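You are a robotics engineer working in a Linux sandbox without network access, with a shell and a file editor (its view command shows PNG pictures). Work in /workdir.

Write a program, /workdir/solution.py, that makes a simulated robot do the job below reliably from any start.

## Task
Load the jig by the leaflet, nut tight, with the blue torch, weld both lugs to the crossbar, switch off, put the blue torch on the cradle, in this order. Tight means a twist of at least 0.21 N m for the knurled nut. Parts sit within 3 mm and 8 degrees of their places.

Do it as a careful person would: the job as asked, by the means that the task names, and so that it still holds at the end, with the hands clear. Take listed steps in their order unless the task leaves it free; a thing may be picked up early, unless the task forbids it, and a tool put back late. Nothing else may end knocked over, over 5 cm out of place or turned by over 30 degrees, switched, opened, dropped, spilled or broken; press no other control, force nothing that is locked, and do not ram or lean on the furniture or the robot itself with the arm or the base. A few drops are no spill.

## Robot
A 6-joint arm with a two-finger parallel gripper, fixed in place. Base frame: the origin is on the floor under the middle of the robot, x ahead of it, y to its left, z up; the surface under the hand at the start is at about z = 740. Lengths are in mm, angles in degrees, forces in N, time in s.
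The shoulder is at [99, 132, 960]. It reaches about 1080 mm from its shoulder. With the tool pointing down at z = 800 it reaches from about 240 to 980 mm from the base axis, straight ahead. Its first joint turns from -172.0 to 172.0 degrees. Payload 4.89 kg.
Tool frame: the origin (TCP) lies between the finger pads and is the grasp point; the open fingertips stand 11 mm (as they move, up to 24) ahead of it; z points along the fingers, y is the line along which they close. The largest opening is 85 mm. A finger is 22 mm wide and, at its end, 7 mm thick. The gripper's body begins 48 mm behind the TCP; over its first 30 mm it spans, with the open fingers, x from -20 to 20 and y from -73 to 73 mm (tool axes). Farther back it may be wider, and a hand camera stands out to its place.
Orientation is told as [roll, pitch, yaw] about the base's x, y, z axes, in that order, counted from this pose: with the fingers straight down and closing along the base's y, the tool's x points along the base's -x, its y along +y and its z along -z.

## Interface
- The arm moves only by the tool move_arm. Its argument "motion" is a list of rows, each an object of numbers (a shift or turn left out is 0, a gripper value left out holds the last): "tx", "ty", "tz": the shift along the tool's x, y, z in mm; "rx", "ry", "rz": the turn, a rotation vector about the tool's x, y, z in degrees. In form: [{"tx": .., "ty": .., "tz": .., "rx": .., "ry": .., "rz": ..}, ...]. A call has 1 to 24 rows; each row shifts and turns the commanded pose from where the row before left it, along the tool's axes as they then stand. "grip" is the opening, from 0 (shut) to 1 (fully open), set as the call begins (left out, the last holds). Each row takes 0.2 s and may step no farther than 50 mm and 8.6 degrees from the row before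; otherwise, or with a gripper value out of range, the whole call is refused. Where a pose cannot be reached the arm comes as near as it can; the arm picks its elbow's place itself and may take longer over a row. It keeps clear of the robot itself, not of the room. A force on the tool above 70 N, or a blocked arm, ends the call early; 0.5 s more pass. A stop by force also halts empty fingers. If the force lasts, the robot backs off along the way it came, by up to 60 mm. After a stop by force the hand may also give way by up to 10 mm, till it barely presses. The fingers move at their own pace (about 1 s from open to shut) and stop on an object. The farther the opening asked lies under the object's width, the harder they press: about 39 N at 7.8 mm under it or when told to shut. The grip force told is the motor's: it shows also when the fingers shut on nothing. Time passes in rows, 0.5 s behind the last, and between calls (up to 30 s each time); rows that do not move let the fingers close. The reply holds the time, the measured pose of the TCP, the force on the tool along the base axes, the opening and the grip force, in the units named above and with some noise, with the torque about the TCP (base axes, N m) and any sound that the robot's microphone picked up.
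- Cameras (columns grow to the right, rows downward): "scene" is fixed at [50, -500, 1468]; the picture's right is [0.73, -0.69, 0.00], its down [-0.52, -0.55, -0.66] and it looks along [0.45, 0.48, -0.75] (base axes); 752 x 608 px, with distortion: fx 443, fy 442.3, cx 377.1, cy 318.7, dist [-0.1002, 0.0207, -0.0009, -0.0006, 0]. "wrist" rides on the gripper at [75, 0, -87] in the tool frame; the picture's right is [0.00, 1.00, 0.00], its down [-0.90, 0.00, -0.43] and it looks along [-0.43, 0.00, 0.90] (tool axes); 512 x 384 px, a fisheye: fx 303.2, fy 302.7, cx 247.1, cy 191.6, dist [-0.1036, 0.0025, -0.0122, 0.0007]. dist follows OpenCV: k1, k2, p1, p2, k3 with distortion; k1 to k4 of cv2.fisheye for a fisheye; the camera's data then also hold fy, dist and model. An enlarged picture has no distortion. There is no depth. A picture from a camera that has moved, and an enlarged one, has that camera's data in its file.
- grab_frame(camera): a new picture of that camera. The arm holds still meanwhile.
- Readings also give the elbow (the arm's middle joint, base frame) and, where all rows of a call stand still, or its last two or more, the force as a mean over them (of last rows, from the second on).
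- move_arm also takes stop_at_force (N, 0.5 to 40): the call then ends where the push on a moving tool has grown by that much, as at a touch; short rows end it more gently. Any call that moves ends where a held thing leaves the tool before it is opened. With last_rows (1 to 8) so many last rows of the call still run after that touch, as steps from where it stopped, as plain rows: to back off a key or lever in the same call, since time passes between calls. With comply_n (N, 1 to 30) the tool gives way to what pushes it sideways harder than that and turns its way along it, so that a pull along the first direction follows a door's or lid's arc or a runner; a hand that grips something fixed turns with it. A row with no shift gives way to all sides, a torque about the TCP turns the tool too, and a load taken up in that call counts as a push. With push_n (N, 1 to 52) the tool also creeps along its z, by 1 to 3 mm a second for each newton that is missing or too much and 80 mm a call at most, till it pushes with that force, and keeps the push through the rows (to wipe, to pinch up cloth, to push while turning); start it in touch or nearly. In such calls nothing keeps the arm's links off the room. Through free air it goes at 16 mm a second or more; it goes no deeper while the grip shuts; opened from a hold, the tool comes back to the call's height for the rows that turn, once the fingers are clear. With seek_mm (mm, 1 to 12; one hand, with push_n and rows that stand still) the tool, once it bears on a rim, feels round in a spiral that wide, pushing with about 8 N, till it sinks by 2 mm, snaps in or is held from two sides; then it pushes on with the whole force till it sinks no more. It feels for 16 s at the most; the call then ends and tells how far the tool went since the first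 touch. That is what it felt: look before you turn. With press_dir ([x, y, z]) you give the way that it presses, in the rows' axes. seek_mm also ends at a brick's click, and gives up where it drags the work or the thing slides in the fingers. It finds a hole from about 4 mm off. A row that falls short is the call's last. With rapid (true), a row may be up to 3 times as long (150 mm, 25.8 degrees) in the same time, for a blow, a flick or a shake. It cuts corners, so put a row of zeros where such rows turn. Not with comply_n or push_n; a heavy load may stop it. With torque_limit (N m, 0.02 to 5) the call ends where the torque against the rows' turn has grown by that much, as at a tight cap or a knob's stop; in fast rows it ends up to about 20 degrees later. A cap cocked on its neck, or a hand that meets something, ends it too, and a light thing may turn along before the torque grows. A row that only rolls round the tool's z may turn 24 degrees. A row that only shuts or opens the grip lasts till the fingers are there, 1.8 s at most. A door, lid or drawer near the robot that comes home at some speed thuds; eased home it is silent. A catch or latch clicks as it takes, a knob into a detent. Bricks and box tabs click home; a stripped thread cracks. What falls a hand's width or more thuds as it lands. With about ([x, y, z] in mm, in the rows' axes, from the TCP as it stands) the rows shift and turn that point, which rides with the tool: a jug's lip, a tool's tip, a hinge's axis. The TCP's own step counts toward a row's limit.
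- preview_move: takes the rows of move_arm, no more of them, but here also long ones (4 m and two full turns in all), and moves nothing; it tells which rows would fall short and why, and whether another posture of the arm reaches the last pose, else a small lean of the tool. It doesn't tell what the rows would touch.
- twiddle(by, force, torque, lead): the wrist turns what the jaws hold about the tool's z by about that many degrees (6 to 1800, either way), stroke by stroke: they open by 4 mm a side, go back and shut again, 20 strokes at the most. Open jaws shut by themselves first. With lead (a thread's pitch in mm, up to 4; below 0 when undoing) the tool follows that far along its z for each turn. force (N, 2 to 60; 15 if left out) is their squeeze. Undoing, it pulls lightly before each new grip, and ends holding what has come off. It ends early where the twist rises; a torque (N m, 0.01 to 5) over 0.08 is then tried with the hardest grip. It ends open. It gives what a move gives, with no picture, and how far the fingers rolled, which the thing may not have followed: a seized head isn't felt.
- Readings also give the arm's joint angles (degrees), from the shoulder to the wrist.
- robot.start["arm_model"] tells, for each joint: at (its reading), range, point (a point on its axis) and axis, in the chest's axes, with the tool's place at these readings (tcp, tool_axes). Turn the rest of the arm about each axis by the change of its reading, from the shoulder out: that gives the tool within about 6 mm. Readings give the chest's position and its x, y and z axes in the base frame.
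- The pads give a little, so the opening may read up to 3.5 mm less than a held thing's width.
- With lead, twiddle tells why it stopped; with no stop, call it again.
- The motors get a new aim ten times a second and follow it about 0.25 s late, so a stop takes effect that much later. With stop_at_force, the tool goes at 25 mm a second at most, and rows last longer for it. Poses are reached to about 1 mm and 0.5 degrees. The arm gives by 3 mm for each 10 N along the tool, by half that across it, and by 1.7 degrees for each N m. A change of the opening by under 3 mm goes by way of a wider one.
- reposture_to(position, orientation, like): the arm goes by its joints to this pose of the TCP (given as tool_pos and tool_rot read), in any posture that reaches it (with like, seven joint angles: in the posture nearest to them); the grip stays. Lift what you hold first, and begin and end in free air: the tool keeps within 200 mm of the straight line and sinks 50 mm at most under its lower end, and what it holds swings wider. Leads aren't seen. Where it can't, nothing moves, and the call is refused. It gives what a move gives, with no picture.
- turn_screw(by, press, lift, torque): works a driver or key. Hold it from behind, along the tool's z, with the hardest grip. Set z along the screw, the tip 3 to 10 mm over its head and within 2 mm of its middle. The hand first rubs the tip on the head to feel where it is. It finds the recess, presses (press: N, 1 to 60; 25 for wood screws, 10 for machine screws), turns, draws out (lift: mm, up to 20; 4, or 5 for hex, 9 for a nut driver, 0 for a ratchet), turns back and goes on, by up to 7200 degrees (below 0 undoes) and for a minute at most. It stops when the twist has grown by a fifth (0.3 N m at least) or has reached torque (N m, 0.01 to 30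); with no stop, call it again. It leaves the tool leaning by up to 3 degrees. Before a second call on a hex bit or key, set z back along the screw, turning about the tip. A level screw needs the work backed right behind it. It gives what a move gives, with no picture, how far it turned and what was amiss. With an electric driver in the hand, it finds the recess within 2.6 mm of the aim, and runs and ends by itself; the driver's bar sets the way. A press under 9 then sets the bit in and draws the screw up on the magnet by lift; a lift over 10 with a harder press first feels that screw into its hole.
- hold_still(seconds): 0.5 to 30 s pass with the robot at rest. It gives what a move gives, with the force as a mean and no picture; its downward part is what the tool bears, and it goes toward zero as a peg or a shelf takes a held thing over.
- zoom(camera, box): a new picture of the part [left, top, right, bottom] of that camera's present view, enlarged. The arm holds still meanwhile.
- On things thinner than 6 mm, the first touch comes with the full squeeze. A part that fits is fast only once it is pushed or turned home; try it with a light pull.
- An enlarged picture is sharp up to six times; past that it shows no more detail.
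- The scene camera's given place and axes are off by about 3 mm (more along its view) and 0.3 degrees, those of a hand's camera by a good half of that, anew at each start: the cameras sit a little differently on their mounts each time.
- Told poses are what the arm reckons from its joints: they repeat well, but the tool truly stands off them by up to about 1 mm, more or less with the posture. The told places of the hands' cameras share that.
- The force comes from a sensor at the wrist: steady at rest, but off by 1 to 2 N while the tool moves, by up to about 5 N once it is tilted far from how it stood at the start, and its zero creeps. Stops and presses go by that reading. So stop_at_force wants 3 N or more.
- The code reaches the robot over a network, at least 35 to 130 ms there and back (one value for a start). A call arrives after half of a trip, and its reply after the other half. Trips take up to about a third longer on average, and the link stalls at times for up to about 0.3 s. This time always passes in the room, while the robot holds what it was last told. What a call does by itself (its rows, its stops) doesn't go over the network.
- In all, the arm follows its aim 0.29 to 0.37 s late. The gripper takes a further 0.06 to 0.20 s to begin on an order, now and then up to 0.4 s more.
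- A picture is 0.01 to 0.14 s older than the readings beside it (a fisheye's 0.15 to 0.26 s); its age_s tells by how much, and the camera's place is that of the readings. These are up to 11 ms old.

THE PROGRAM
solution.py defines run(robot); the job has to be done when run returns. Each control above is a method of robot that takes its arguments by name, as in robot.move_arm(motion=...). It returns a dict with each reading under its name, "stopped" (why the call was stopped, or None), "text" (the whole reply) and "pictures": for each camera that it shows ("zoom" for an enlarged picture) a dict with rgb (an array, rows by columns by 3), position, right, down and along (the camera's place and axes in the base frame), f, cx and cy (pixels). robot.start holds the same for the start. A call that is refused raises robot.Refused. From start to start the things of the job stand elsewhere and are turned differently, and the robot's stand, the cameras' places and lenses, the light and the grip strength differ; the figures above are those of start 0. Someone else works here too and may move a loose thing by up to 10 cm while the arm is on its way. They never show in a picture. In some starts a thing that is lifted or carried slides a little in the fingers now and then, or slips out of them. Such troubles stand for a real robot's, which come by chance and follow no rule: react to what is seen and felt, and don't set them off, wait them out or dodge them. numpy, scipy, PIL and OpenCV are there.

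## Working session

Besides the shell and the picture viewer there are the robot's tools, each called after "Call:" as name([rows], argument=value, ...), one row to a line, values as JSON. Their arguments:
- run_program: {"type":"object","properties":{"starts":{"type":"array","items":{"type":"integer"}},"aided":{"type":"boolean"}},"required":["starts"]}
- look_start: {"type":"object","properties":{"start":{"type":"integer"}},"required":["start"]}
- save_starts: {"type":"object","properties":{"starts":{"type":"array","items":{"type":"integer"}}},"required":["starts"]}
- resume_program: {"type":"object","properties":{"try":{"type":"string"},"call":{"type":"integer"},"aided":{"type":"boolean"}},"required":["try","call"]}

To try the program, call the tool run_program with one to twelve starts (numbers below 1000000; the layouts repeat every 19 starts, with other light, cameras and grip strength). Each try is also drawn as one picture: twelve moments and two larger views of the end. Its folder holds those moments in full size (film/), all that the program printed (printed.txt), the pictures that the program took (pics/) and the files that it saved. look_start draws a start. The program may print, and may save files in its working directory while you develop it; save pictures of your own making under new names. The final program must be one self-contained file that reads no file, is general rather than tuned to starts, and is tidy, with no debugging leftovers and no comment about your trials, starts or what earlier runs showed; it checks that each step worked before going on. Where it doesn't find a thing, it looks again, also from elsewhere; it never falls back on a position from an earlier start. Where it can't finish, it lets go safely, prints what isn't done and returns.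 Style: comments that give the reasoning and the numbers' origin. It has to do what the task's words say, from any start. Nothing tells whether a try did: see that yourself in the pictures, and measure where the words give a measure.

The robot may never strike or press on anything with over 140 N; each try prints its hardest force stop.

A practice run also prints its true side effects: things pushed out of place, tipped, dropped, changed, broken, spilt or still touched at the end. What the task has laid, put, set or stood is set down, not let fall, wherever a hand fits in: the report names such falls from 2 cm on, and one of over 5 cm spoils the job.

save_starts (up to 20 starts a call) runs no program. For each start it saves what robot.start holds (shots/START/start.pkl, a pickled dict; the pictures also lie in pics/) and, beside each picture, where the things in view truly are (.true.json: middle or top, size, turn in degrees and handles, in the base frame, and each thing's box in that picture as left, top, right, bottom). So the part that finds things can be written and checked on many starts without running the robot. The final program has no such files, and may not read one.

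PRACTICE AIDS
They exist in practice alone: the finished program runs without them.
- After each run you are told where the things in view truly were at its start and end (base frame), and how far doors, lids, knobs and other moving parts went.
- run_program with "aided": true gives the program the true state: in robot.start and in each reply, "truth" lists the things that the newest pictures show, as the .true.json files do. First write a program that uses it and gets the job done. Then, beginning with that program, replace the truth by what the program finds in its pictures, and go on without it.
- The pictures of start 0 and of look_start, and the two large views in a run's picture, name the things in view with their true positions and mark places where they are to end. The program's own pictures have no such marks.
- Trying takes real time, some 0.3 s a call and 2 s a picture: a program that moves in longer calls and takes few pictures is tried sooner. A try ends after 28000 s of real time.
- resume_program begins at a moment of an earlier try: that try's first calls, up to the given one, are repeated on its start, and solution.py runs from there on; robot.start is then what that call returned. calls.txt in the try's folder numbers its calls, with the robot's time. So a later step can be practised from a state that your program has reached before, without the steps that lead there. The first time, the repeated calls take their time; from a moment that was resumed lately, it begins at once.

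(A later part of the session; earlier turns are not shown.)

```bash
cd /workdir; cat dev/src/1_geometry.py dev/src/2_*.py
```

```text
"""Load the lug jig, tighten the nut, weld both lugs, switch the torch off and put it on its cradle.

Every thing has a small 3-D model. Its edges are fitted to pictures of the hand camera to tell where it is,
and its solids tell which grips and ways are clear. Lengths are in mm, angles in degrees, forces in N.
Sizes of things were measured in calibrated close-up pictures; those of the robot come from its data sheet.
"""
import collections
import contextlib
import functools
import heapq
import itertools
import math

import cv2
import numpy as np
from scipy.spatial.transform import Rotation

X, Y, Z = np.eye(3)
TABLE = 740.0


class GiveUp(Exception):
    """The job can't be taken further."""


# ---------------------------------------------------------------- geometry

def vec(*numbers):
    return np.array(numbers, float)


def norm(v):
    return float(np.linalg.norm(v))


def unit(v):
    return v / (np.linalg.norm(v, axis=-1, keepdims=True) + 1e-12)


def turn(vector):
    """Rotation matrix of a rotation vector in degrees."""
    return cv2.Rodrigues(np.radians(np.asarray(vector, float)))[0]


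def turn_of(R):
    return np.degrees(Rotation.from_matrix(R).as_rotvec())


def angle(a, b):
    return math.degrees(math.atan2(norm(np.cross(a, b)), a @ b))


def swing(a, b):
    """The shortest rotation that takes direction a to direction b."""
    return turn(unit(np.cross(a, b)) * angle(a, b))


def heading(v):
    return math.degrees(math.atan2(v[1], v[0]))


def wrap(degrees):
    return (degrees + 180) % 360 - 180


def grid(xs, ys, zs):
    return np.array(list(itertools.product(xs, ys, zs)), float)


def tool_down(yaw, pitch=0.0):
    """Fingers down; the camera side faces yaw + 180. A positive pitch lifts the camera side."""
    return turn(Z * yaw) @ np.diag([-1.0, 1.0, -1.0]) @ turn(Y * pitch)


class Pose:
    def __init__(self, p=(0, 0, 0), R=np.eye(3)):
        self.p, self.R = np.array(p, float), R

    def __call__(self, points):
        return np.asarray(points, float) @ self.R.T + self.p

    def __matmul__(self, other):
        return Pose(self(other.p), self.R @ other.R)

    @property
    def inverse(self):
        return Pose(-self.R.T @ self.p, self.R.T)

    @property
    def axis(self):
        return self.R[:, 2]

    def shifted(self, by):
        return Pose(self.p + by, self.R)


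class Shape:
    """Solids and edges of one rigid thing, in its own frame."""

    def __init__(self, name="", spacing=2.0):
        self.name, self.spacing = name, spacing
        self.spots = []  # points on the surface with the colour that they show
        self.solids = np.zeros((0, 16))  # centre, axes, half sizes, corner radius
        self.rods = []  # cylinders whose outline counts as an edge
        self.points = np.zeros((0, 3))
        self.tangents = np.zeros((0, 3))

    def block(self, centre, half, radius=0.0, R=np.eye(3)):
        self.solids = np.vstack([self.solids, np.r_[centre, R.ravel(), half, radius]])
        return self

    def rod(self, a, b, radius, outline=False):
        a, b = vec(*a), vec(*b)
        if outline:
            self.rods.append((a, b, radius))
        return self.block((a + b) / 2, (radius, radius, norm(b - a) / 2), radius, swing(Z, b - a))

    def post(self, x, y, low, high, radius, outline=False):
        return self.rod((x, y, low), (x, y, high), radius, outline)

    def _edge(self, points, tangents):
        self.points = np.vstack([self.points, points])
        self.tangents = np.vstack([self.tangents, tangents])
        return self

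    def _stations(self, length, least):
        n = max(least, round(length / self.spacing))
        return (np.arange(n)[:, None] + 0.5) / n

    def line(self, *corners):
        for a, b in zip(np.array(corners, float), np.array(corners, float)[1:]):
            t = self._stations(norm(b - a), 2)
            self._edge(a + t * (b - a), unit(b - a) + 0 * t)
        return self

    def circle(self, centre, radius, first=0, sweep=360, R=np.eye(3)):
        a = np.radians(first + sweep * self._stations(math.radians(sweep) * radius, sweep // 20))
        x, y = R[:, 0], R[:, 1]
        return self._edge(centre + radius * (np.cos(a) * x + np.sin(a) * y), np.cos(a) * y - np.sin(a) * x)

    def frame(self, centre, hx, hy, corner=0.0):
        """The straight stretches of a level rectangle."""
        for side in (1, -1):
            self.line(centre + vec(corner - hx, side * hy, 0), centre + vec(hx - corner, side * hy, 0))
            self.line(centre + vec(side * hx, corner - hy, 0), centre + vec(side * hx, hy - corner, 0))
        return self

    def paint(self, colour, points):
        self.spots += [(colour, vec(*point)) for point in points]
        return self

    @property
    def radius(self):
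        return float(np.linalg.norm(self.points, axis=1).max())

    def bulk(self, spacing):
        """Points all through the solids."""
        points = []
        for row in self.solids:
            half, radius = row[12:15], row[15]
            q = grid(*(np.linspace(-h, h, math.ceil(2 * h / spacing) + 1) for h in half))
            core = np.clip(q[:, :2], radius - half[:2], half[:2] - radius)
            out = q[:, :2] - core
            q[:, :2] = core + unit(out) * np.minimum(np.linalg.norm(out, axis=1, keepdims=True), radius)
            points.append(q @ row[3:12].reshape(3, 3).T + row[:3])
        return np.vstack(points)

    def body(self):
        """Points all through the thing, but for a bore along its z."""
        points = self.bulk(10 if self.radius > 60 else 5)
        return points[np.hypot(points[:, 0], points[:, 1]) > 5.5]

    def edges(self, eye):
        """Points and directions of all edges, with the outlines that the rods show to an eye there."""
        points, tangents = [self.points], [self.tangents]
        for a, b, radius in self.rods:
            along = unit(b - a)
            out = eye - a - (eye - a) @ along * along
            if norm(out) > max(2 * radius, 0.12 * norm(eye - a)):
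                t, sine = self._stations(norm(b - a), 2), radius / norm(out)
                for side in (1, -1):
                    normal = sine * unit(out) + side * math.sqrt(1 - sine ** 2) * np.cross(along, unit(out))
                    points.append(a + t * (b - a) + radius * normal)
                    tangents.append(along + 0 * t)
        return np.vstack(points), np.vstack(tangents)


class Solids:
    """The solids of some (shape, pose) pairs in one frame."""

    def __init__(self, placed):
        rows = [np.zeros((0, 16))]
        for shape, pose in placed:
            s = shape.solids
            rows.append(np.c_[pose(s[:, :3]), (pose.R @ s[:, 3:12].reshape(-1, 3, 3)).reshape(-1, 9), s[:, 12:]])
        self.rows = np.vstack(rows)

    @staticmethod
    def _distances(rows, points):
        q = np.abs((points - rows[:, None, :3]) @ rows[:, 3:12].reshape(-1, 3, 3)) - rows[:, None, 12:15]
        radius = rows[:, 15:]
        x, y, z = q[..., 0] + radius, q[..., 1] + radius, q[..., 2]
        side = np.hypot(np.maximum(x, 0), np.maximum(y, 0)) + np.minimum(np.maximum(x, y), 0) - radius
        return np.hypot(np.maximum(side, 0), np.maximum(z, 0)) + np.minimum(np.maximum(side, z), 0)

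    def distance(self, points, within=20.0):
        """Signed distance of each point from the nearest solid, told up to `within`."""
        points = np.atleast_2d(points)
        middle = (points.min(0) + points.max(0)) / 2
        reach = np.linalg.norm(points - middle, axis=1).max() + within
        near = self.rows[self._distances(self.rows, middle[None])[:, 0] < reach]
        return self._distances(near, points).min(0, initial=within)

    def hide(self, points, eye):
        """Which points are out of the eye's sight. The 3 mm steps are finer than the thinnest peg."""
        steps = np.arange(1.5, min(150, np.linalg.norm(eye - points, axis=1).min() - 5), 3)
        rays = points[:, None] + unit(eye - points)[:, None] * steps[:, None]
        return (self.distance(rays.reshape(-1, 3), 0).reshape(len(points), -1) < -0.2).any(1)


# ---------------------------------------------------------------- the hand

def fingertip(opening):
    """How far the fingertips stand ahead of the TCP: the fingers swing on links 57.5 long."""
    return math.sqrt(57.5 ** 2 - (opening / 2 - 5.7) ** 2) - 33


def finger_shape(opening):
    half, tip, fingers = opening / 2, fingertip(opening), Shape()
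    for side in (1, -1):
        fingers.block((0, side * (half + 3.5), tip - 5), (11, 3.5, 5))
        fingers.block((0, side * (half + 6.5), tip - 27.5), (11, 6.5, 17.5))
    return fingers


def palm_shape(opening):
    half, tip, palm = opening / 2, fingertip(opening), Shape().block((0, 0, -63), (22, 40, 15))
    for side in (1, -1):
        palm.block((0, side * (half + 17), tip - 58.5), (14, 17, 16.5))
        palm.block((0, side * (half + 10), tip - 58.5), (19.5, 10, 14))
    return palm


@functools.lru_cache(None)
def hand_points(opening):
    return np.vstack([finger_shape(opening).bulk(5.6), palm_shape(opening).bulk(10)])


# Balls (x, y, z, radius) round the gripper's body, the wrist and the camera with its bracket.
HAND_BALLS = np.array([(0, 0, -112, 44), (0, 0, -145, 46), (0, 0, -190, 50), (75, 0, -92, 33), (50, 0, -115, 25)])


# ---------------------------------------------------------------- the things

def ring(radius, z, count=8):
    return [turn(Z * 360 * k / count) @ vec(radius, 0, z) for k in range(count)]


def jig_shape():
    """Origin on the plate between the yellow rings; x away from the label, y toward the stud."""
    jig = Shape("jig", 4).block((0, 5, -20), (125, 90, 20), 8).frame(vec(0, 5, 0), 125, 90, 12)
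    for side in (1, -1):
        jig.circle(vec(85 * side, 0, 0), 11.3).circle(vec(85 * side, 0, 0), 5.9)
        jig.post(45 * side, -43.3, 0, 30, 5).post(112 * side, 80, 0, 6, 7.5).post(112 * side, -71, 0, 6, 7.5)
        jig.block((15.2 * side, 74, 50), (2.3, 7, 4))
    earth = [(120, -40, 4), (134, -40, 2), (152, -47, -2), (190, -67, -7), (250, -108, -10), (298, -164, -11),
             (340, -250, -11)]  # the stiff earth lead, from its bolt toward the welder
    for a, b in zip(earth, earth[1:]):
        jig.rod(a, b, 5)
    return jig.post(0, 38, 0, 76, 4).block((0, 74, 23), (17.5, 7, 23)).post(113, -40, 0, 10, 9)


def board_shape(name, hx, hy, pegs):
    board = Shape(name, 8).block((0, 0, -20), (hx, hy, 20), 8).frame(vec(0, 0, 0), hx, hy, 10)
    for x, y, radius, height in pegs:
        board.post(x, y, 0, height, radius)
    return board.paint("blue", grid(np.linspace(8 - hx, hx - 8, 6), (8 - hy, hy - 8), [0]))


def pin_board_shape():
    pegs = [(-15, -80, 12, 16), (50, -80, 12, 16), (-15, 0, 5.5, 13), (50, 0, 5.5, 13), (-60, 80, 3.5, 11)]
    board = board_shape("pin board", 95, 120, pegs)
    for x in (-15, 50):
        board.circle(vec(x, -80, 16), 11.7)
    return board.block((10, 80, 3.5), (4, 18, 3.5)).block((60, 80, 3.5), (4, 18, 3.5))


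def lug_board_shape():
    board = board_shape("lug board", 142.5, 40, [(x, 0, 4.7, 13) for x in (-107.5, -47.5, 22.5, 102.5)])
    for x in (-107.5, -47.5):
        board.circle(vec(x, 0, 13), 4.3)
    return board.post(22.5, 0, 0, 7, 12).post(102.5, 0, 0, 7, 12)


def leaflet_shape():
    """A card 420 by 303 that leans back by 28 degrees on a strut; the origin is the middle of its lower edge."""
    card = Pose(R=turn(X * -28))
    leaflet = Shape("leaflet", 8).line(*grid((-210, 210), [0], [1]))
    for x in (-210, 210):
        leaflet.line(*card(grid([x], [0], (0, 80))))
    leaflet.block(card((0, 21, 152)), (210, 20, 152), R=card.R).block((0, 100, 0), (210, 95, 7))
    # It is too light for a touch to be felt, so its upper part is taken to be 15 larger all round.
    leaflet.block(card((0, 15, 202)), (225, 30, 116), R=card.R).block((0, 140, 90), (210, 50, 90))
    return leaflet.paint("shiny", card(grid(np.linspace(-200, 200, 6), [0], [8])))


WIRE_TIP = vec(157.5, 0, -78)
NOZZLE = turn(Y * 50) @ X
BUTTON = vec(48, 0, 26)


def torch_shape():
    """Origin in the middle of the handle; x toward the nozzle, z toward the button."""
    torch = Shape("torch", 3).block((0, 0, 0), (16, 15, 64), 8, turn(Y * 90)).rod((-65, 0, 0), (-105, 0, 0), 11)
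    for _, y, z in grid([0], (-6.8, 6.8), (-8, 8)):
        torch.rods.append((vec(-54, y, z), vec(54, y, z), 8))
    corners = BUTTON + np.array([(7.4, 5.7, -3), (-7.4, 5.7, -3), (-7.4, -5.7, -3), (7.4, -5.7, -3)])
    for a, b in zip(corners, np.roll(corners, 1, 0)):
        torch.rod(a, b, 3, True)
    torch.block(BUTTON - 3 * Z, (8, 6.3, 3))
    for x in (65.5, 72.7):  # the hexagon of the collar
        torch.line(*[turn(X * 60 * k) @ vec(x, 0, 11.2) + 0.5 * Z for k in range(7)])
    torch.rod((62, 0, 0), (72.7, 0, 0), 9.7).rod((74, 0, 0), (85, 0, 0), 6.3, True).rod((85, 0, 0), (94, 0, -2), 5.5)
    for back, front, radius in ((92, 62, 6.3), (62, 32, 9), (16, 8, 2.3)):
        torch.rod(WIRE_TIP - back * NOZZLE, WIRE_TIP - front * NOZZLE, radius, True)
    for back in (62, 32):
        torch.circle(WIRE_TIP - back * NOZZLE, 9, R=swing(Z, NOZZLE))
    torch.rod(WIRE_TIP - 32 * NOZZLE, WIRE_TIP - 16 * NOZZLE, 6)
    return torch.paint("blue", grid(range(-50, 30, 15), [0], [16])).paint("red", BUTTON + ring(5, 0, 4))


def lead_shape():
    """The torch's cable, and a margin round its neck: a light touch there would roll the torch in its cradle."""
    bend = WIRE_TIP - 92 * NOZZLE
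    return Shape("lead").rod((-105, 0, 0), (-240, 50, -85), 12).rod((70, 0, 0), bend, 11).rod(bend, WIRE_TIP, 12)


def cradle_shape():
    """In the frame of the torch that rests on it, with the welder behind."""
    cradle = Shape("cradle").block((0, 0, -93.5), (75, 36, 1.5))
    for x in (-50, 50):
        cradle.block((x, 0, -55), (6, 20, 39))
        for y in (-21.5, 21.5):
            cradle.block((x, y, -9), (5, 4.5, 8))
    return cradle.block((-45, -350, 70), (120, 160, 165))


class Part(Shape):
    """A part to be loaded. Its origin is its middle and z its bore.

    width: between the pads, which close along y. likes: the turns that leave it looking the same.
    tilts: those in which a survey looks for it; at the first of them it lies on its side.
    """

    def __init__(self, name, count, width, tilts=(), likes=(), spacing=2.0, is_round=False):
        super().__init__(name, spacing)
        self.count, self.width, self.round = count, width, is_round
        self.flank = self.bites = self.full = None
        self.rests = [turn(X * tilt) for tilt in (0, *tilts)]
        self.likes = [np.eye(3)] + [turn(r) for r in likes]

    def gripped(self, flank, full, xs, zs):
        """flank: points that the pads can press on; `full` of them make a sure grip. The fingertips go to (x, z)."""
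        self.flank, self.full, self.bites = flank, full, grid(xs, [0], zs)
        return self


def pin_shape():
    pin = Part("pin", 2, 12, tilts=[99.5], is_round=True)
    pin.post(0, 0, -34.5, -23, 6, True).post(0, 0, -23, -17, 15).post(0, 0, -17, 33.5, 6, True)
    pin.post(0, 0, -37.5, -34.5, 5.6).post(0, 0, 33.5, 37.5, 4)
    for z, radius in ((-37.5, 4.3), (-34.5, 6), (-22.5, 15), (-17, 14.5), (33.5, 6), (37.5, 4)):
        pin.circle(Z * z, radius)
    pin.gripped(grid([0], [0], range(-16, 34)), 28, [0], (5, -3, -9, 13))
    return pin.paint("grey", ring(10.5, -17) + [Z * 37.5]).paint("shiny", grid([0], [5.5], (-29, 0, 10, 20)))


def bush_shape():
    bush = Part("bush", 2, 19, tilts=[90], likes=[X * 180], is_round=True).post(0, 0, -24, 24, 9.5, True)
    for end in (25, -25):
        bush.circle(Z * end, 8.4).circle(Z * end, 6.3).circle(Z * end * 0.952, 9.5)
    bush.gripped(grid([0], [0], range(-24, 24)), 25, [0], (-2, -9, 6, 13))
    return bush.paint("grey", ring(7.5, 25)).paint("shiny", grid([0], [9], (-15, 0, 15)))


def spacer_shape():
    spacer = Part("spacer", 2, 28, tilts=[90, 55, 30], likes=[X * 180], is_round=True)
    spacer.post(0, 0, -10, 10, 14, True)
    for end in (10, -10):
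        spacer.circle(Z * end, 13.7).circle(Z * end, 5.6).paint("copper", ring(10, end))
    spacer.gripped(grid([0], [0], range(-10, 10)), 16, [0], (-6.5, -3, 0))
    return spacer.paint("copper", ring(14, 3))


def nut_shape():
    nut = Part("nut", 1, 30, tilts=[90, 50, 25, 180], is_round=True)
    nut.post(0, 0, -4, 7, 15, True).post(0, 0, -8, 8, 8.7)
    for z, radius in ((8, 13.8), (8, 4.3), (-4, 15), (-4.5, 13.7), (-8, 8.7), (-8, 4.5)):
        nut.circle(Z * z, radius)
    nut.gripped(grid([0], [0], range(-4, 7)), 11, [0], (-4.5, -2, 0))
    return nut.paint("brass", ring(9, 8) + ring(15, 2) + ring(7, -8))


def lug_shape():
    """Its flat side faces -x."""
    lug = Part("lug", 2, 44, likes=[X * 180], spacing=3).post(0, 0, -4, 4, 22).block((-11.5, 0, 0), (11.5, 22, 4))
    for z in (4, -4):
        lug.line((0, 22, z), (-23, 22, z), (-23, -22, z), (0, -22, z)).circle(Z * z, 22.3, -90, 180).circle(Z * z, 5.5)
    lug.gripped(grid(range(-19, 0, 3), [0], np.arange(-3.5, 4)), 56, [-9], (-6, -2))
    return lug.paint("grey", ring(15, 4))


def strap_shape():
    strap = Part("strap", 1, 24, tilts=[90], likes=[X * 180, Y * 180, Z * 180], spacing=3)
    strap.block((0, 0, 0), (42, 12, 5), 2)
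    for z in (5, -5):
        strap.frame(Z * z, 41.7, 11.7, 3).circle(Z * z, 4.5).paint("red", grid((-32, -16, 16, 32), (-6, 6), [z]))
    strap.gripped(grid(range(-40, 41, 4), [0], np.arange(-4.5, 5)), 50, (0, 8, -8), (-7, -3))
    return strap.paint("red", grid((-32, -16, 16, 32), (-12, 12), [0]))


def bar_shape():
    """A square tube. Its rounded long edges look fuzzy, so they count for less than its holes and ends."""
    bar = Part("crossbar", 1, 40, tilts=[90], likes=[X * 180, Y * 180, Z * 180], spacing=10)
    bar.block((0, 0, 0), (20, 20, 110), 4.5, turn(Y * 90))
    for _, y, z in grid([0], (-18.9, 18.9), (-18.9, 18.9)):
        bar.line((-110, y, z), (110, y, z))
    bar.spacing = 3
    for end, _, z in grid((-1, 1), [0], (-20, 20)):
        bar.line((110 * end, -16, z), (110 * end, 16, z)).line((110 * end, z, -16), (110 * end, z, 16))
        bar.circle(vec(85 * end, 0, z), 10)
    bar.gripped(grid(range(-60, 61, 4), [0], range(-19, 20, 2)), 55, (0, 14, -14, 21, -21, 28, -28, 42, -42), (-4, 4))
    faces = [point + along * X for point in (20 * Y, -20 * Y, 20 * Z, -20 * Z) for along in (-50, 0, 50)]
    return bar.paint("grey", faces).paint("shiny", faces)


JIG, PIN_BOARD, LUG_BOARD, LEAFLET = jig_shape(), pin_board_shape(), lug_board_shape(), leaflet_shape()
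TORCH, CRADLE, LEAD = torch_shape(), cradle_shape(), lead_shape()
PIN, BUSH, BAR, SPACER = pin_shape(), bush_shape(), bar_shape(), spacer_shape()
LUG, STRAP, NUT = lug_shape(), strap_shape(), nut_shape()

BAR_HOLES = Shape().circle(vec(85, 0, 20), 10).circle(vec(-85, 0, 20), 10)
PARTS = (BAR, STRAP, LUG, NUT, SPACER, PIN, BUSH)

# The leaflet's order. Each step: the part, its place in the jig, and how far it sinks once it is over its guide.
# The crossbar and the lugs have play on their guides; each is aimed 0.3 away from the other.
# The nut's place is where its thread meets the stud's.
Step = collections.namedtuple("Step", "part place depth")
STEPS = ([Step(PIN, Pose((u, 0, 23)), 14.5) for u in (-85, 85)]
         + [Step(BUSH, Pose((u, 0, 31)), 55) for u in (-85, 85)]
         + [Step(BAR, Pose((0, 0.3, 26)), 55)]
         + [Step(SPACER, Pose((u, -43.3, 10)), 30) for u in (-45, 45)]
         + [Step(LUG, Pose((u, -43.6, 24), turn(Z * -90)), 10) for u in (-45, 45)]
         + [Step(STRAP, Pose((0, 38, 51), turn(Z * 90)), 30)]
         + [Step(NUT, Pose((0, 38, 72)), 12)])
```

```bash
cd /workdir; cat dev/src/5_arm.py dev/src/6_plan.py
```

```text
# ---------------------------------------------------------------- the arm

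# From the arm's model: the first joint's place, the wrist's offset from it, and the lengths of the links.
BASE, SIDESTEP, UPPER_ARM, FOREARM, WRIST, HAND = vec(60, 0, 960), 134, 425, 392, 100, 242
TOUCH = 6  # a push that the wrist's sensor tells safely from its own noise


class Upset(Exception):
    """Something didn't go as planned; the step has to begin again with a fresh look."""


class Lost(Upset):
    """A thing isn't where it was thought to be."""


def posture(tool):
    """First joint, last joint and points along wrist and forearm, elbow up; None if out of easy reach."""
    wrist = tool.p - HAND * tool.axis - BASE
    if norm(wrist[:2]) < 230:
        return None
    first = heading(wrist) - math.degrees(math.asin(SIDESTEP / norm(wrist[:2])))
    out, side = turn(Z * first).T[:2]
    link = unit(np.cross(tool.axis, side))
    knee = wrist - WRIST * link - SIDESTEP * side
    bend = (knee @ knee - UPPER_ARM ** 2 - FOREARM ** 2) / (2 * UPPER_ARM * FOREARM)
    last = math.degrees(math.atan2(tool.R[:, 0] @ np.cross(link, tool.axis), -tool.R[:, 0] @ link))
    if not -0.93 < bend < 0.993 or abs(first) > 165 or abs(last) > 170 or abs(tool.axis @ side) > 0.9:
        return None
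    shoulder = math.atan2(knee @ out, knee[2]) - math.atan2(FOREARM * math.sqrt(1 - bend ** 2),
                                                            UPPER_ARM + FOREARM * bend)
    elbow = UPPER_ARM * (math.sin(shoulder) * out + math.cos(shoulder) * Z)
    chain = [wrist, wrist - WRIST * link, knee, knee + 0.3 * (elbow - knee)]
    return first, last, BASE + np.array(chain + [(a + b) / 2 for a, b in zip(chain, chain[1:])])


def between(a, b, step):
    """The poses of the rows from a to b. The tool turns the way round that the last joint allows."""
    def lean_and_yaw(tool):
        lean = swing(-Z, tool.axis)
        yaw, joints = heading(-lean.T @ tool.R[:, 0]), posture(tool)
        middle = joints[0] - joints[1] if joints else heading(tool.p)
        return np.r_[turn_of(lean), middle + wrap(yaw - middle)]

    first, last = lean_and_yaw(a), lean_and_yaw(b)
    if norm(turn_of(b.R @ a.R.T)) < 5 and norm(b.p - a.p) < 150:
        last[3] = first[3] + wrap(last[3] - first[3])
    rows = max(1, math.ceil(norm(b.p - a.p) / step), math.ceil((norm((last - first)[:3]) + abs(last - first)[3]) / 8))
    poses = []
    for t in np.arange(1, rows + 1) / rows:
        angles = first + t * (last - first)
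        poses.append(Pose(a.p + t * (b.p - a.p), turn(angles[:3]) @ tool_down(angles[3])))
    return poses


def one_row(a, b):
    return norm(b.p - a.p) < 49.5 and norm(turn_of(b.R @ a.R.T)) < 8.5


class Arm:
    def __init__(self, robot):
        self.robot, self.reading = robot, robot.start
        self.lens = robot.start["pictures"]["wrist"]
        self.mount = CAMERA

    @property
    def pose(self):
        rotation = Rotation.from_euler("xyz", self.reading["tool_rot"], degrees=True)
        return Pose(self.reading["tool_pos"], rotation.as_matrix() @ tool_down(0))

    @property
    def opening(self):
        return self.reading["opening"]

    def follow(self, poses, rest=0, **options):
        """Go through the poses, a row each, then stand still for `rest` rows. Tells why it stopped, if it did."""
        poses = list(poses) + list(poses[-1:]) * rest
        while poses:
            # A call begins where the arm truly is, which may be a little short of the last row.
            if not one_row(self.pose, poses[0]):
                poses[:1] = between(self.pose, poses[0], 40)
            rows = []
            for a, b in zip([self.pose] + poses, poses[:24]):
                step = a.inverse @ b
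                rows.append(dict(zip(("tx", "ty", "tz", "rx", "ry", "rz"), np.r_[step.p, turn_of(step.R)].tolist())))
            self.reading = self.robot.move_arm(motion=rows, **options)
            if self.reading["stopped"]:
                return self.reading["stopped"]
            del poses[:24]
        return None

    def move(self, target, step=40, **options):
        return self.follow(between(self.pose, target, step), **options)

    def feel(self, target, force=TOUCH, step=5):
        """Go slowly, and stop at a touch."""
        return self.move(target, step, stop_at_force=force)

    def grip(self, opening):
        self.reading = self.robot.move_arm(motion=[{"tx": 0}], grip=opening / 85)

    def picture(self, point, half):
        """An enlarged picture that reaches about `half` mm round a point."""
        q = (self.pose @ self.mount).inverse(point)
        size = vec(*self.lens["rgb"].shape[1::-1])
        reach = np.clip(self.lens["f"] * math.atan(half / norm(q)), 30, size.min() / 2 - 1)
        centre = np.clip(pixels(self.lens, q[None])[0], reach, size - reach)
        box = [int(round(edge)) for edge in (*(centre - reach), *(centre + reach))]
        data = self.robot.zoom(camera="wrist", box=box)["pictures"]["zoom"]
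        return Picture(data, self.pose.p, self.opening, self.mount)


# ---------------------------------------------------------------- planning

CRUISE = TABLE + 105  # nothing that moves across the table hangs lower: a pin on the jig stands 91 high
SIGHT = turn(Y * -11) @ Z  # a line of sight in the tool's frame, midway between the fingers and the picture's top


def lowest(tool, points):
    balls = tool(HAND_BALLS[:, :3])[:, 2] - HAND_BALLS[:, 3]
    return min(tool(points)[:, 2].min(), balls.min())


def clearance(tool, points, room):
    """How far the arm and these points of the tool's frame keep from everything; -inf if out of reach."""
    joints = posture(tool)
    if joints is None:
        return -math.inf
    centres = np.vstack([tool(HAND_BALLS[:, :3]), joints[2]])
    radii = np.r_[HAND_BALLS[:, 3], [65] * len(joints[2])]
    gaps = np.minimum(room.distance(centres, 90), centres[:, 2] - TABLE) - radii
    gap = min(lowest(tool, points) - TABLE, gaps.min())
    return gap if gap < 0 else min(gap, room.distance(tool(points)).min())


def way_out(tool, points, room):
    """The least gap on the way from a pose up to cruising height, and its end.

    Straight up is best; beside tall things and at the end of the arm's reach a slanting way is taken.
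    """
    rise, best = CRUISE - lowest(tool, points), (-math.inf, tool)
    if rise < 2:
        return 20, tool
    for slant in [Z] + ring(0.5, 1) + ring(1.2, 1):
        top = tool.shifted(rise * slant)
        gap = posture(top) and min(clearance(pose, points, room) for pose in between(tool, top, 12)[::-1])
        if gap and gap > best[0] + 2:
            best = (gap, top)
        if best[0] > 4:
            break
    return best


def route(start, target, points, room):
    """Rows from start across to the target: as low as is clear, and drawn in where the reach ends."""
    def above(tool, z, pull):
        return Pose(np.r_[tool.p[:2] - pull * unit(tool.p[:2]), max(z, tool.p[2])], tool.R)

    turning = between(start, Pose(start.p, target.R), 40)
    safe = CRUISE + max(tool.p[2] - lowest(tool, points) for tool in [start] + turning)
    best = (-math.inf, None)
    for rise, pull in itertools.product((0, 40, 90, 160, 260), (0, 60, 160)):
        z = max(safe, min(start.p[2], target.p[2])) + rise
        stops = [start, above(start, z, pull), above(target, z, pull), target]
        legs = [between(a, b, 40) if norm(a.p - b.p) + norm(turn_of(a.R @ b.R.T)) > 1 else []
                for a, b in zip(stops, stops[1:])]
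        # The ends were checked when they were chosen; the way across has to keep well clear.
        gap = min([clearance(tool, points, room) + 8 for tool in legs[0] + legs[2] + legs[1][-1:]]
                  + [clearance(tool, points, room) for tool in legs[1][:-1]] + [20])
        if gap > best[0]:
            best = (gap, (legs[0] + legs[1] + legs[2])[:-1] + [target])
        if gap >= 10:
            break
    if best[0] < 3:
        raise Upset("no clear way for the arm")
    return best[1]


def cheapest(options, extra):
    """The option with the least sum of its own cost and a dearer one, worked out only as far as needed."""
    best = (math.inf, None)
    for cost, option in sorted(options, key=lambda o: o[0]):
        if cost >= best[0]:
            break
        total = cost + extra(option)
        if total < best[0]:
            best = (total, option)
    return best


def wrist_cost(tool, last=0.0):
    """For turning the last joint from `last`, for coming near its ends, and for folding the arm up tightly."""
    joints = posture(tool)
    if joints is None or abs(joints[1]) > 155:
        return math.inf
    folded = max(0, 310 - norm((joints[2][0] - BASE)[:2]))
    return abs(joints[1] - last) / 600 + (max(0, abs(joints[1]) - 110) / 60) ** 2 + (folded / 25) ** 2


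def lean_cost(tool):
    lean = angle(tool.axis, -Z)
    return math.inf if lean > 62 else (lean / 40) ** 2 + (tool.R[2, 1] / 0.3) ** 2


def raised(tool, rise):
    """The tool's pose so much higher, the steepest way that lies in the plane of its pads."""
    closing = tool.R[:, 1]
    way = Z - closing[2] * closing
    return tool.shifted(rise * way / way[2])


def crowding(tool, openings, room, rise):
    """The cost of the hand standing there, going up by `rise` and on from there: infinite if it touches."""
    wide = hand_points(max(openings))
    if any(clearance(tool, hand_points(opening), room) < 1.5 for opening in openings):
        return math.inf
    gap = min(clearance(raised(tool, up), wide, room) for up in np.linspace(7, rise, 4))
    if gap >= 2:
        gap = min(gap, way_out(raised(tool, rise), wide, room)[0])
    return math.inf if gap < 2 else (max(0, 8 - gap) / 4) ** 2


def headroom(part, grip, pose):
    """How far the hand has to rise from this grip to be clear of the part."""
    return pose(part.body)[:, 2].max() + 8 - (pose @ grip)(hand_points(part.width + 8))[:, 2].min()


def viewpoint(point, yaw, pitch, distance, side=0):
    """The tool's pose from which the camera sees a point from that far, and `side` degrees from straight ahead."""
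    R = tool_down(yaw, pitch)
    return Pose(point - distance * R @ turn(X * side) @ SIGHT - R @ CAMERA.p, R)


def stereo_views(points, distance, room, last):
    """Two poses from which the camera sees these points from 32 degrees apart, with little in between."""
    def blocking(pair):
        if min(clearance(tool, hand_points(85), room) for tool in pair) < 12:
            return math.inf
        return 3 * sum(room.hide(points, (tool @ CAMERA).p).mean() for tool in pair)

    centre, options = (points.min(0) + points.max(0)) / 2, []
    for yaw, pitch in itertools.product(range(0, 360, 30), (-5, 10, -20, -35)):
        pair = [viewpoint(centre, yaw, pitch, distance, side) for side in (16, -16)]
        options.append((sum(wrist_cost(tool, last) for tool in pair) + abs(pitch + 5) / 100, pair))
    pair = cheapest(options, blocking)[1]
    if pair is None:
        raise Upset("no place to look from")
    return pair


@functools.lru_cache(None)
def grips(part):
    """Ways to grip a part, as (cost, the tool in the part's frame); the pads close along the part's y."""
    found, tip, own = [], fingertip(part.width), Solids([(part, Pose())])
    yaws, pitches = ([0], np.arange(-120, 121, 7.5)) if part.round else ((0, 180), (0, 10, -10, 20, -20))
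    for yaw, pitch, (rank, bite) in itertools.product(yaws, pitches, enumerate(part.bites)):
        for deeper in (0, -2, 2, 5) if abs(pitch) > 20 else [0]:
            R = tool_down(yaw, pitch)
            tool = Pose(bite - (tip - deeper) * R[:, 2], R)
            x, _, z = tool.inverse(part.flank).T
            share = min(1.0, ((abs(x) < 11) & (z < tip) & (z > tip - 37)).sum() / part.full)
            if share > 0.35 and own.distance(tool(hand_points(part.width + 4))).min() > 1.9:
                found.append((3 * (1 - share) ** 2 + 0.04 * rank, tool))
    if part is BAR:  # a square tube that lies on its side can be gripped just the same
        found += [(cost, Pose(R=turn(X * roll)) @ tool) for cost, tool in found for roll in (90, -90)]
    return found


def spins(part):
    return [Pose(R=turn(Z * a)) for a in range(0, 360, 15)] if part.round else [Pose()]


def pick_options(part, pose, last):
    """Grips on a part where it is, as (cost, (the part's pose, the grip, the opening to come with))."""
    corners = grid((-11, 11), [0], [fingertip(part.width)])
    for start, (cost, grip) in itertools.product([pose @ spin for spin in spins(part)], grips(part)):
        tool = start @ grip
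        cost += lean_cost(tool)
        if cost < math.inf and tool(corners)[:, 2].min() > TABLE + 1.4:
            cost += wrist_cost(tool, last)
            for play, tight in ((16, 0), (8, 0.8)):
                yield cost + tight, (start, grip, part.width + play)


def plan_place(part, grip, goals, room):
    """The cost and the pose of the best way to have a part in this grip at one of the goals."""
    options = [(lean_cost(goal @ grip) + wrist_cost(goal @ grip), goal) for goal in goals
               if goal.R[2] @ grip.axis < -0.45]
    openings = (part.width, part.width + 8)
    return cheapest(options, lambda goal: crowding(goal @ grip, openings, room, headroom(part, grip, goal)))


def resting(part, spot, R):
    """The pose of a part, turned by R, that rests on a spot."""
    return Pose(spot - Z * (part.body @ R[2]).min(), R)


def alike(part, pose):
    return [pose @ spin @ Pose(R=like) for spin in spins(part) for like in part.likes]


Plan = collections.namedtuple("Plan", "cost start grip opening goal")


def plan_carry(part, pose, goals, room, last):
    """A grip that is clear both where the part is and at one of the goals, or None. `last`: the last joint now."""
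    placing = functools.lru_cache(None)(lambda grip: plan_place(part, grip, goals, room))

    def rest_of_cost(option):
        start, grip, opening = option
        cost = crowding(start @ grip, (part.width, opening), room, headroom(part, grip, start))
        return cost if cost == math.inf else cost + placing(grip)[0]

    cost, option = cheapest(pick_options(part, pose, last), rest_of_cost)
    return option and Plan(cost, *option, placing(option[1])[1])


def clear_sweep(options, room):
    """The cheapest of some (cost, (tool, shift)) in which the shut fingers are clear at both ends; or None."""
    return cheapest(options, lambda o: sum(crowding(tool, [0], room, 20) for tool in (o[0], o[0].shifted(o[1]))))[1]


def plan_topple(part, pose, room):
    """Where the shut fingers can stand beside a flat part that is on edge, and the shift that pushes its top over."""
    body, options = pose(part.body), []
    for side, yaw in itertools.product((1, -1), (90, -90)):
        way = side * unit(pose.axis * (1, 1, 0))
        tool = Pose(np.r_[(pose.p - 17 * way)[:2], body[:, 2].max() - 9 + fingertip(0)], tool_down(heading(way) + yaw))
        free = room.distance(body + 20 * way + 3 * Z).min()
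        # The near face rises as the part tips; fingers that didn't rise with it would jam it.
        options.append((wrist_cost(tool) - free, (tool, 24 * way + 10 * Z)))
    return clear_sweep(options, room)


def plan_drag(part, pose, room, favoured):
    """Where the shut fingers can bear on a part's top, and a 30 mm shift that brings it to more room; or None.

    A shift along its bore is preferred, as that doesn't set a round part rolling.
    """
    body, own, tools = pose(part.body), Solids([(part, pose)]), []
    for aim, yaw in itertools.product(pose(part.bites), range(0, 360, 30)):
        above = Pose(np.r_[aim[:2], body[:, 2].max() + fingertip(0)], tool_down(yaw))
        lower = (above.shifted(-down * Z) for down in range(0, 40, 2))
        tools += itertools.islice((tool for tool in lower if own.distance(tool(hand_points(0))).min() < 2), 1)
    options = []
    for shift in ring(30, 0, 12):
        # Lifted by 3 it shows what would block the part; lifted by 10, what would block the fingers beside it.
        free = sum(min(lift, room.distance(body + share * shift + lift * Z).min())
                   for lift in (3, 10) for share in (0.3, 0.6, 1))
        cost = angle(shift, favoured) / 130 - free / 9 - 2 * abs(unit(shift) @ pose.axis)
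        options += [(cost + wrist_cost(tool) + norm((tool.p - pose.p)[:2]) / 30, (tool, shift)) for tool in tools]
    return clear_sweep(options, room)
```

```bash
cd /workdir; sed -n 1,330p dev/src/7_job.py
```

```text
# ---------------------------------------------------------------- the job

FIRM = 15  # a push at which a move that should be free is broken off, if it may rub a little
SEATED = 2.5  # how near to its place a part has to come; the job allows 3


class Workshop:
    """What the robot knows of the room, and how it moves and looks in it."""

    def __init__(self, robot):
        self.robot, self.arm = robot, Arm(robot)
        self.jig = None
        self.fixed = []  # (shape, pose) of the jig, the furniture and the parts loaded so far
        self.loose = []  # (part, pose) of those still lying about
        self.vacated = []  # where parts have been picked up
        self.mirages = []  # where a survey saw a part that a close look didn't bear out
        self.bumps = []  # (shape, pose) of where the fingertips met something unseen in this step
        self.held = None  # (shape, the tool in its frame)
        self.drags = 0
        self.overviews = {}  # the first survey from each set of places
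        self.stale = True  # whether the loose parts have to be looked for before the next step

    def others(self, *without):
        return [thing for thing in self.fixed + self.loose + self.bumps if thing not in without]

    def last_joint(self):
        return self.arm.reading["joint angles"][-1]

    def hand(self, *openings):
        """Points of the hand at these openings, or as it is, and of what it holds, in the tool's frame."""
        points = [hand_points(width) for width in {min(85, round(w)) for w in openings or [self.arm.opening]}]
        if self.held:
            shape, grip = self.held
            points.append(grip.inverse(shape.body))
        return np.vstack(points)

    def check(self, stop=None):
        """After a move: is the load still in the fingers, and did the move get to its end?"""
        if self.held and self.arm.opening < 5:
            name, self.held = self.held[0].name, None
            raise Lost(f"the {name} slipped out of the fingers")
        if stop:
            raise Upset(stop)

    def rise(self):
        """Up to cruising height."""
        top = way_out(self.arm.pose, self.hand(), Solids(self.others()))[1]
        if norm(top.p - self.arm.pose.p) > 2:
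            self.check(self.arm.feel(top, FIRM, 10))

    def travel(self, target, opening=None, down=True, rest=0):
        """Up, across and, slowly and ready to stop at a touch, down to the target."""
        self.rise()
        openings, grip = [self.arm.opening], {}
        if opening is not None:
            openings, grip = openings + [opening], {"grip": opening / 85}
        room = Solids(self.others())
        top = way_out(target, self.hand(openings[-1]), room)[1]
        self.check(self.arm.follow(route(self.arm.pose, top, self.hand(*openings), room), rest, **grip))
        if down and top is not target:
            self.check(self.arm.follow(between(top, target, 10), rest, stop_at_force=TOUCH))

    def look(self, point, yaw, pitch, distance, half):
        """A picture of a point; where the view is out of reach, the camera looks out to it from nearer the robot."""
        room = Solids(self.others())
        for less in range(0, 45, 5):
            tool = viewpoint(point, yaw, pitch - less, distance)
            if clearance(tool, hand_points(85), room) > 12 and wrist_cost(tool) < math.inf:
                self.travel(tool, 85, rest=2)
                return self.arm.picture(point, half)
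        return None

    def close_up(self, shape, pose, others):
        """Two near pictures of a thing, from different sides."""
        points = pose(shape.points)
        half = max(50, shape.radius + 15)
        views = stereo_views(points[::len(points) // 40 + 1], max(240, 2.2 * half), Solids(others), self.last_joint())
        pictures = []
        for tool in sorted(views, key=lambda tool: norm(tool.p - self.arm.pose.p)):
            self.travel(tool, 85, rest=2)
            pictures.append(self.arm.picture((points.min(0) + points.max(0)) / 2, half))
        return pictures

    def glimpses(self):
        """The pictures of the start, then more from a sweep round the robot."""
        for camera in ("wrist", "scene"):
            yield Picture(self.robot.start["pictures"][camera])
        begin = heading(self.arm.pose.p)
        for step in (0, 35, -35, 70, -70, 105, -105):
            azimuth = begin - math.copysign(1, begin) * step
            tool = Pose(turn(Z * azimuth) @ vec(560, 0, TABLE + 340), tool_down(azimuth))
            if posture(tool):
                self.travel(tool, rest=2)
                yield Picture(self.robot.grab_frame(camera="wrist")["pictures"]["wrist"])

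    def find_jig(self):
        """Find the jig, and learn from it how the hand camera truly sits."""
        for rough in filter(None, map(spot_jig, self.glimpses())):
            for skew in (0, 15):
                self.fixed, facing = [(JIG, rough)], heading(rough.R[:, 0]) + skew
                views = ((-90, 10), (0, 10), (90, 10), (0, -20))
                pictures = [self.look(rough.p, facing + yaw, pitch, 300, 140) for yaw, pitch in views]
                pictures = [picture for picture in pictures if picture]
                jig, mount, score = calibrate(JIG, rough, pictures, CAMERA)
                if score > 0.8 and len(pictures) >= 3:
                    self.jig, self.arm.mount, self.fixed = jig, mount, [(JIG, jig)]
                    return True
        raise GiveUp("the jig wasn't found")

    def seems(self, part, pose):
        """Whether a part only seems to be there: the jig's label and the cradle's foot have the look of brass."""
        yellow = Solids([(Shape().block((-112, 40, 0), (10, 28, 40)), self.jig),
                         (Shape().block((0, 0, -90), (75, 36, 40)), dict(self.fixed)[CRADLE])])
        return ((part in (NUT, SPACER) and yellow.distance(pose.p)[0] < 0)
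                or any(part is seen and norm(pose.p - place.p) < 10 for seen, place in self.mirages))

    def missing(self):
        return [part for part in PARTS if sum(shape is part for shape, _ in self.fixed + self.loose) < part.count]

    def adopt(self, sighted, least):
        """Note the best of some (score, part, pose) as loose parts, so far as they are missing and don't overlap."""
        for score, part, pose in sorted(sighted, key=lambda s: -s[0]):
            if (score > least and part in self.missing() and not self.seems(part, pose)
                    and not known_already(part, pose, self.loose)
                    and Solids(self.loose).distance(pose(part.body)).min() > -3
                    and all(norm(pose.p - place.p) > 8 for _, place in self.loose)):
                self.loose.append((part, squared(part, pose)))

    def survey(self, du, dv):
        """Look over the whole table; (du, dv) shifts the places looked from."""
        # The pictures are 340 wide on the table and overlap by a third.
        lanes = [self.jig((u + du, v * side + dv, -16))
                 for u, side in ((-35, 1), (195, -1)) for v in range(-460, 461, 230)]
        if norm(lanes[-1] - self.arm.pose.p) < norm(lanes[0] - self.arm.pose.p):
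            lanes.reverse()
        pictures = [self.look(point, heading(self.jig.R[:, 0]), 10, 430, 170) for point in lanes]
        return Overview([picture for picture in pictures if picture], self.jig((90, 0, 0)), (310, 700), self.jig.R)

    def track_down(self, part, before, now):
        """Look closely at what has turned up between two surveys from the same places, till a lost part is found."""
        known = [thing for thing in self.fixed + self.loose + self.vacated if thing[0] in (LEAFLET, *PARTS)]
        for spot in itertools.islice(novelties(before, now, known), 5):
            if part in self.missing():
                with contextlib.suppress(Upset):
                    pictures = self.close_up(part, Pose(spot), self.others())
                    pose, score = pinpoint(part, Pose(spot), pictures, self.others())
                    if score > 0.52:
                        self.mirages = [thing for thing in self.mirages if norm(thing[1].p - pose.p) > 10]
                        self.adopt([(score, part, pose)], 0)

    def find_parts(self, overview, needed, before):
        """Look for the parts where they were, then at what has changed, then everywhere."""
        again = []
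        for part, pose in self.loose + self.vacated:
            score, pose = confirm(part, pose, overview.pictures, self.fixed)
            again.append((score, part, pose))
        self.loose = []
        self.adopt(again, 0.45)
        if before:
            self.track_down(needed, before, overview)
        for count in (8, 24):
            # The floors are the table and the boards or the jig.
            self.adopt(again + [found for part in self.missing() for found in candidates(
                part, [overview], self.others(), count if part.round else count // 2, part.rests, (0, 15))], 0.38)

    def take_stock(self, needed):
        """Survey till all is found; after two surveys it is enough to have found the part needed next."""
        for attempt, shift in enumerate(((0, 0), (40, 115), (-50, -70), (70, 40), (-20, 160))):
            overview, before = self.survey(*shift), self.overviews.get(shift)
            self.overviews.setdefault(shift, overview)
            if CRADLE not in dict(self.fixed):
                self.fixed = find_fixtures(overview, self.jig) or self.fixed
            if CRADLE in dict(self.fixed):
                self.find_parts(overview, needed, before)
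            overview.layers.clear()
            if not self.missing() or (attempt and needed in dict(self.loose)):
                self.stale = False
                return
            if attempt == 2:
                self.mirages = []
        raise GiveUp(f"no {needed.name} was found")

    def free_places(self, part, R, room):
        """Poses of a part, turned by R, on the table with room for the fingers; the nearest to the jig first."""
        spots = sorted(grid(range(-60, 181, 40), range(-480, 481, 30), [-16]), key=norm)
        poses = [resting(part, self.jig(spot), R) for spot in spots]
        return [pose for pose in poses if room.distance(pose(part.body), 40).min() > (20 if part is BAR else 35)]

    def release(self, opening, up):
        self.held = None
        self.arm.grip(opening)
        self.check(self.arm.feel(raised(self.arm.pose, up), FIRM))

    def regard_held(self):
        """See how the thing truly sits in the fingers now."""
        shape, grip = self.held
        expected = self.arm.pose @ grip.inverse
        picture = self.arm.picture(expected(shape.points).mean(0), shape.radius + 20)
        pose, score = in_fingers(shape, expected, picture, self.others())
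        if score < 0.35:
            raise Upset(f"the {shape.name} doesn't sit in the fingers as it should")
        self.held = shape, pose.inverse @ picture.tool


class Loader(Workshop):
    """Takes parts from where they lie to where they belong."""

    def examine(self, thing):
        """Take a close look at a loose part. Returns its new entry and the pictures."""
        part, guess = thing
        pictures = self.close_up(part, guess, self.others(thing))
        pose, score = pinpoint(part, guess, pictures, self.others(thing))
        self.loose.remove(thing)
        if score < 0.45:
            self.mirages.append(thing)
            raise Lost(f"the {part.name} isn't where it was seen")
        self.loose.append((part, pose))
        return self.loose[-1], pictures

    def plan(self, thing, goals, *without):
        return plan_carry(*thing, goals, Solids(self.others(thing, *without)), self.last_joint())

    def plan_aside(self, thing, goal=None):
        """A plan to set a part down on a free spot of the table; with a goal, so that it can go there next."""
        part, pose = thing
        room = Solids(self.others(thing))
        rest = part.rests[0]
        if part.round and pose.axis[2] < 0.2:
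            rest = part.rests[1]  # upside down, it takes two quarter turns, with a rest on its side in between
        elif part is BAR and pose.axis[2] < 0.7:
            rest = turn(X * 35)  # the hand can't roll it all the way, but set on its edge past 45 degrees it tips over
        yaws = [0] if part.round and rest[2, 2] > 0.9 else range(0, 360, 45)
        free = [self.free_places(part, turn(Z * yaw) @ rest, room)[:32:8] for yaw in yaws]
        for places in itertools.zip_longest(*free):
            plans = []
            for there in filter(None, places):
                plan = self.plan(thing, alike(part, there))
                onward = plan and goal and plan_carry(part, there, alike(part, goal), room, 0)
                if onward or (plan and not goal):
                    plans.append((plan.cost + (onward.cost if onward else 0), plan))
            if plans:
                return min(plans, key=lambda option: option[0])[1]
        return None

    def pick(self, thing, pictures, plan):
        part, others = thing[0], self.others(thing)
        up = headroom(part, plan.grip, plan.start)
        self.travel(raised(plan.start @ plan.grip, up), plan.opening, rest=2)
        # A last look from just above: the part may have been moved while the arm was on its way.
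        pictures = pictures + [self.arm.picture(plan.start.p, part.radius + 20)]
        slack = (2, 2, 0.5, 0.5, 0.5, 0.1 if part.round else 2)
        pose, score = fit(part, plan.start, pictures, others, slack, reaches=(1.5, 0.8))
        self.loose.remove(thing)
        if any(seen.score(pose) < min(0.4, 0.65 * score) for seen in sightings(part, pose, pictures[-1:], others)):
            raise Lost(f"the {part.name} has been moved")
        tool = pose @ plan.grip
        self.loose.append((part, squared(part, pose)))
        self.check(self.arm.move(raised(tool, up)))
        if self.arm.feel(tool, step=4) and norm(self.arm.pose.p - tool.p) > 2.5:
            # It isn't known which finger met it, so the next grip keeps off the places of both.
            for side in (1, -1):
                spot = vec(0, side * (plan.opening / 2 + 3.5), fingertip(plan.opening) + 2)
                self.bumps.append((Shape().block(spot, (11, 3.5, 2)), self.arm.pose))
            self.arm.feel(raised(self.arm.pose, up), FIRM)
            raise Upset(f"the fingers met something on the way to the {part.name}")
        self.arm.grip(0)
        self.vacated.append(self.loose.pop())
        self.bumps = []
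        if not -4 < self.arm.opening - part.width < 2:
            self.release(plan.opening, up)
            raise Lost(f"the fingers didn't close on the {part.name}")
        self.held = part, plan.grip @ Pose(tool.inverse(self.arm.pose.p) * (1, 0, 1))
        self.check(self.arm.feel(raised(tool, up), FIRM, 4))

    def put(self, goal, depth):
        """Lower the held part over its guide till it sits, and let go. Where it misses, try round about."""
        part = self.held[0]
        # A lug passes the crossbar's top edge 2.5 mm off, and comes in sideways just over its peg.
        aside = self.jig.R @ vec(0, -2.5, 0) if part is LUG else vec(0, 0, 0)
        # The first shifted try is away from the crossbar.
        misses = np.array(ring(0.9, 0, 4) + ring(1.7, 0, 6)) @ (self.jig.R @ turn(Z * -90)).T
        for attempt, miss in enumerate([vec(0, 0, 0)] * 2 + list(misses)):
            if not miss.any():
                self.travel((goal @ self.held[1]).shifted(Z * (depth + 5) + aside), down=False, rest=2)
                self.regard_held()
            tool = (goal @ self.held[1]).shifted(miss)
            if clearance(tool, hand_points(part.width), Solids(self.others())) < 0:
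                raise Upset(f"the {part.name} has shifted too far in the fingers")
            over = tool.shifted(Z * (depth + 3))
            if not (self.arm.feel(over.shifted(aside), step=8) or self.arm.move(over)):
                stop = self.arm.feel(tool.shifted(-3 * Z), 8, max(2, (depth + 7) / 23))
                if not stop and norm(self.arm.pose.p - tool.p) > 5:
                    self.check(f"the arm falls short of the {part.name}'s place")
            self.check()
            if SEATED < self.arm.pose.p[2] - tool.p[2] < depth - 6:
                self.ease_home(tool)
            here = self.arm.pose.p
            # A part that stops again, well onto its guide, may only hang lower in the fingers than it seemed to.
            if here[2] - tool.p[2] < (min(7, depth - 7) if attempt else SEATED):
                return self.release(part.width + 8, headroom(part, self.held[1], goal))
            self.check(self.arm.feel(Pose(np.r_[here[:2], max(over.p[2], here[2] + 3)], tool.R), FIRM))
        raise Upset(f"the {part.name} won't go to its place")

    def ease_home(self, tool):
        """Work a part that binds on its guide farther down, giving way sideways."""
        for _ in range(3):
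            here = self.arm.pose
            self.arm.move(here.shifted(Z * (tool.p[2] - 2 - here.p[2])), 1.5, stop_at_force=16, comply_n=2.5)
            self.check()
            if self.arm.pose.p[2] - tool.p[2] < SEATED or here.p[2] - self.arm.pose.p[2] < 1:
                return

    def lay(self, pose):
        """Lower the held part till it touches the table, and let go."""
        part, grip = self.held
        self.travel((pose @ grip).shifted(Z * 30))
        self.arm.feel((pose @ grip).shifted(-6 * Z), step=2)
        self.check()
        self.loose.append((part, squared(part, pose)))
        self.release(part.width + 8, headroom(part, grip, pose))

    def set_down(self):
        """Set the held part on a free spot of the table just as it hangs, to take it anew from there."""
        (part, grip), room = self.held, Solids(self.others())
        poses = self.free_places(part, (self.arm.pose @ grip.inverse).R, room)[:30]
        if not poses:
            raise Upset(f"the table has no room for the {part.name}")
        self.lay(max(poses, key=lambda pose: min(6, clearance((pose @ grip).shifted(Z * 10), self.hand(), room))))
```

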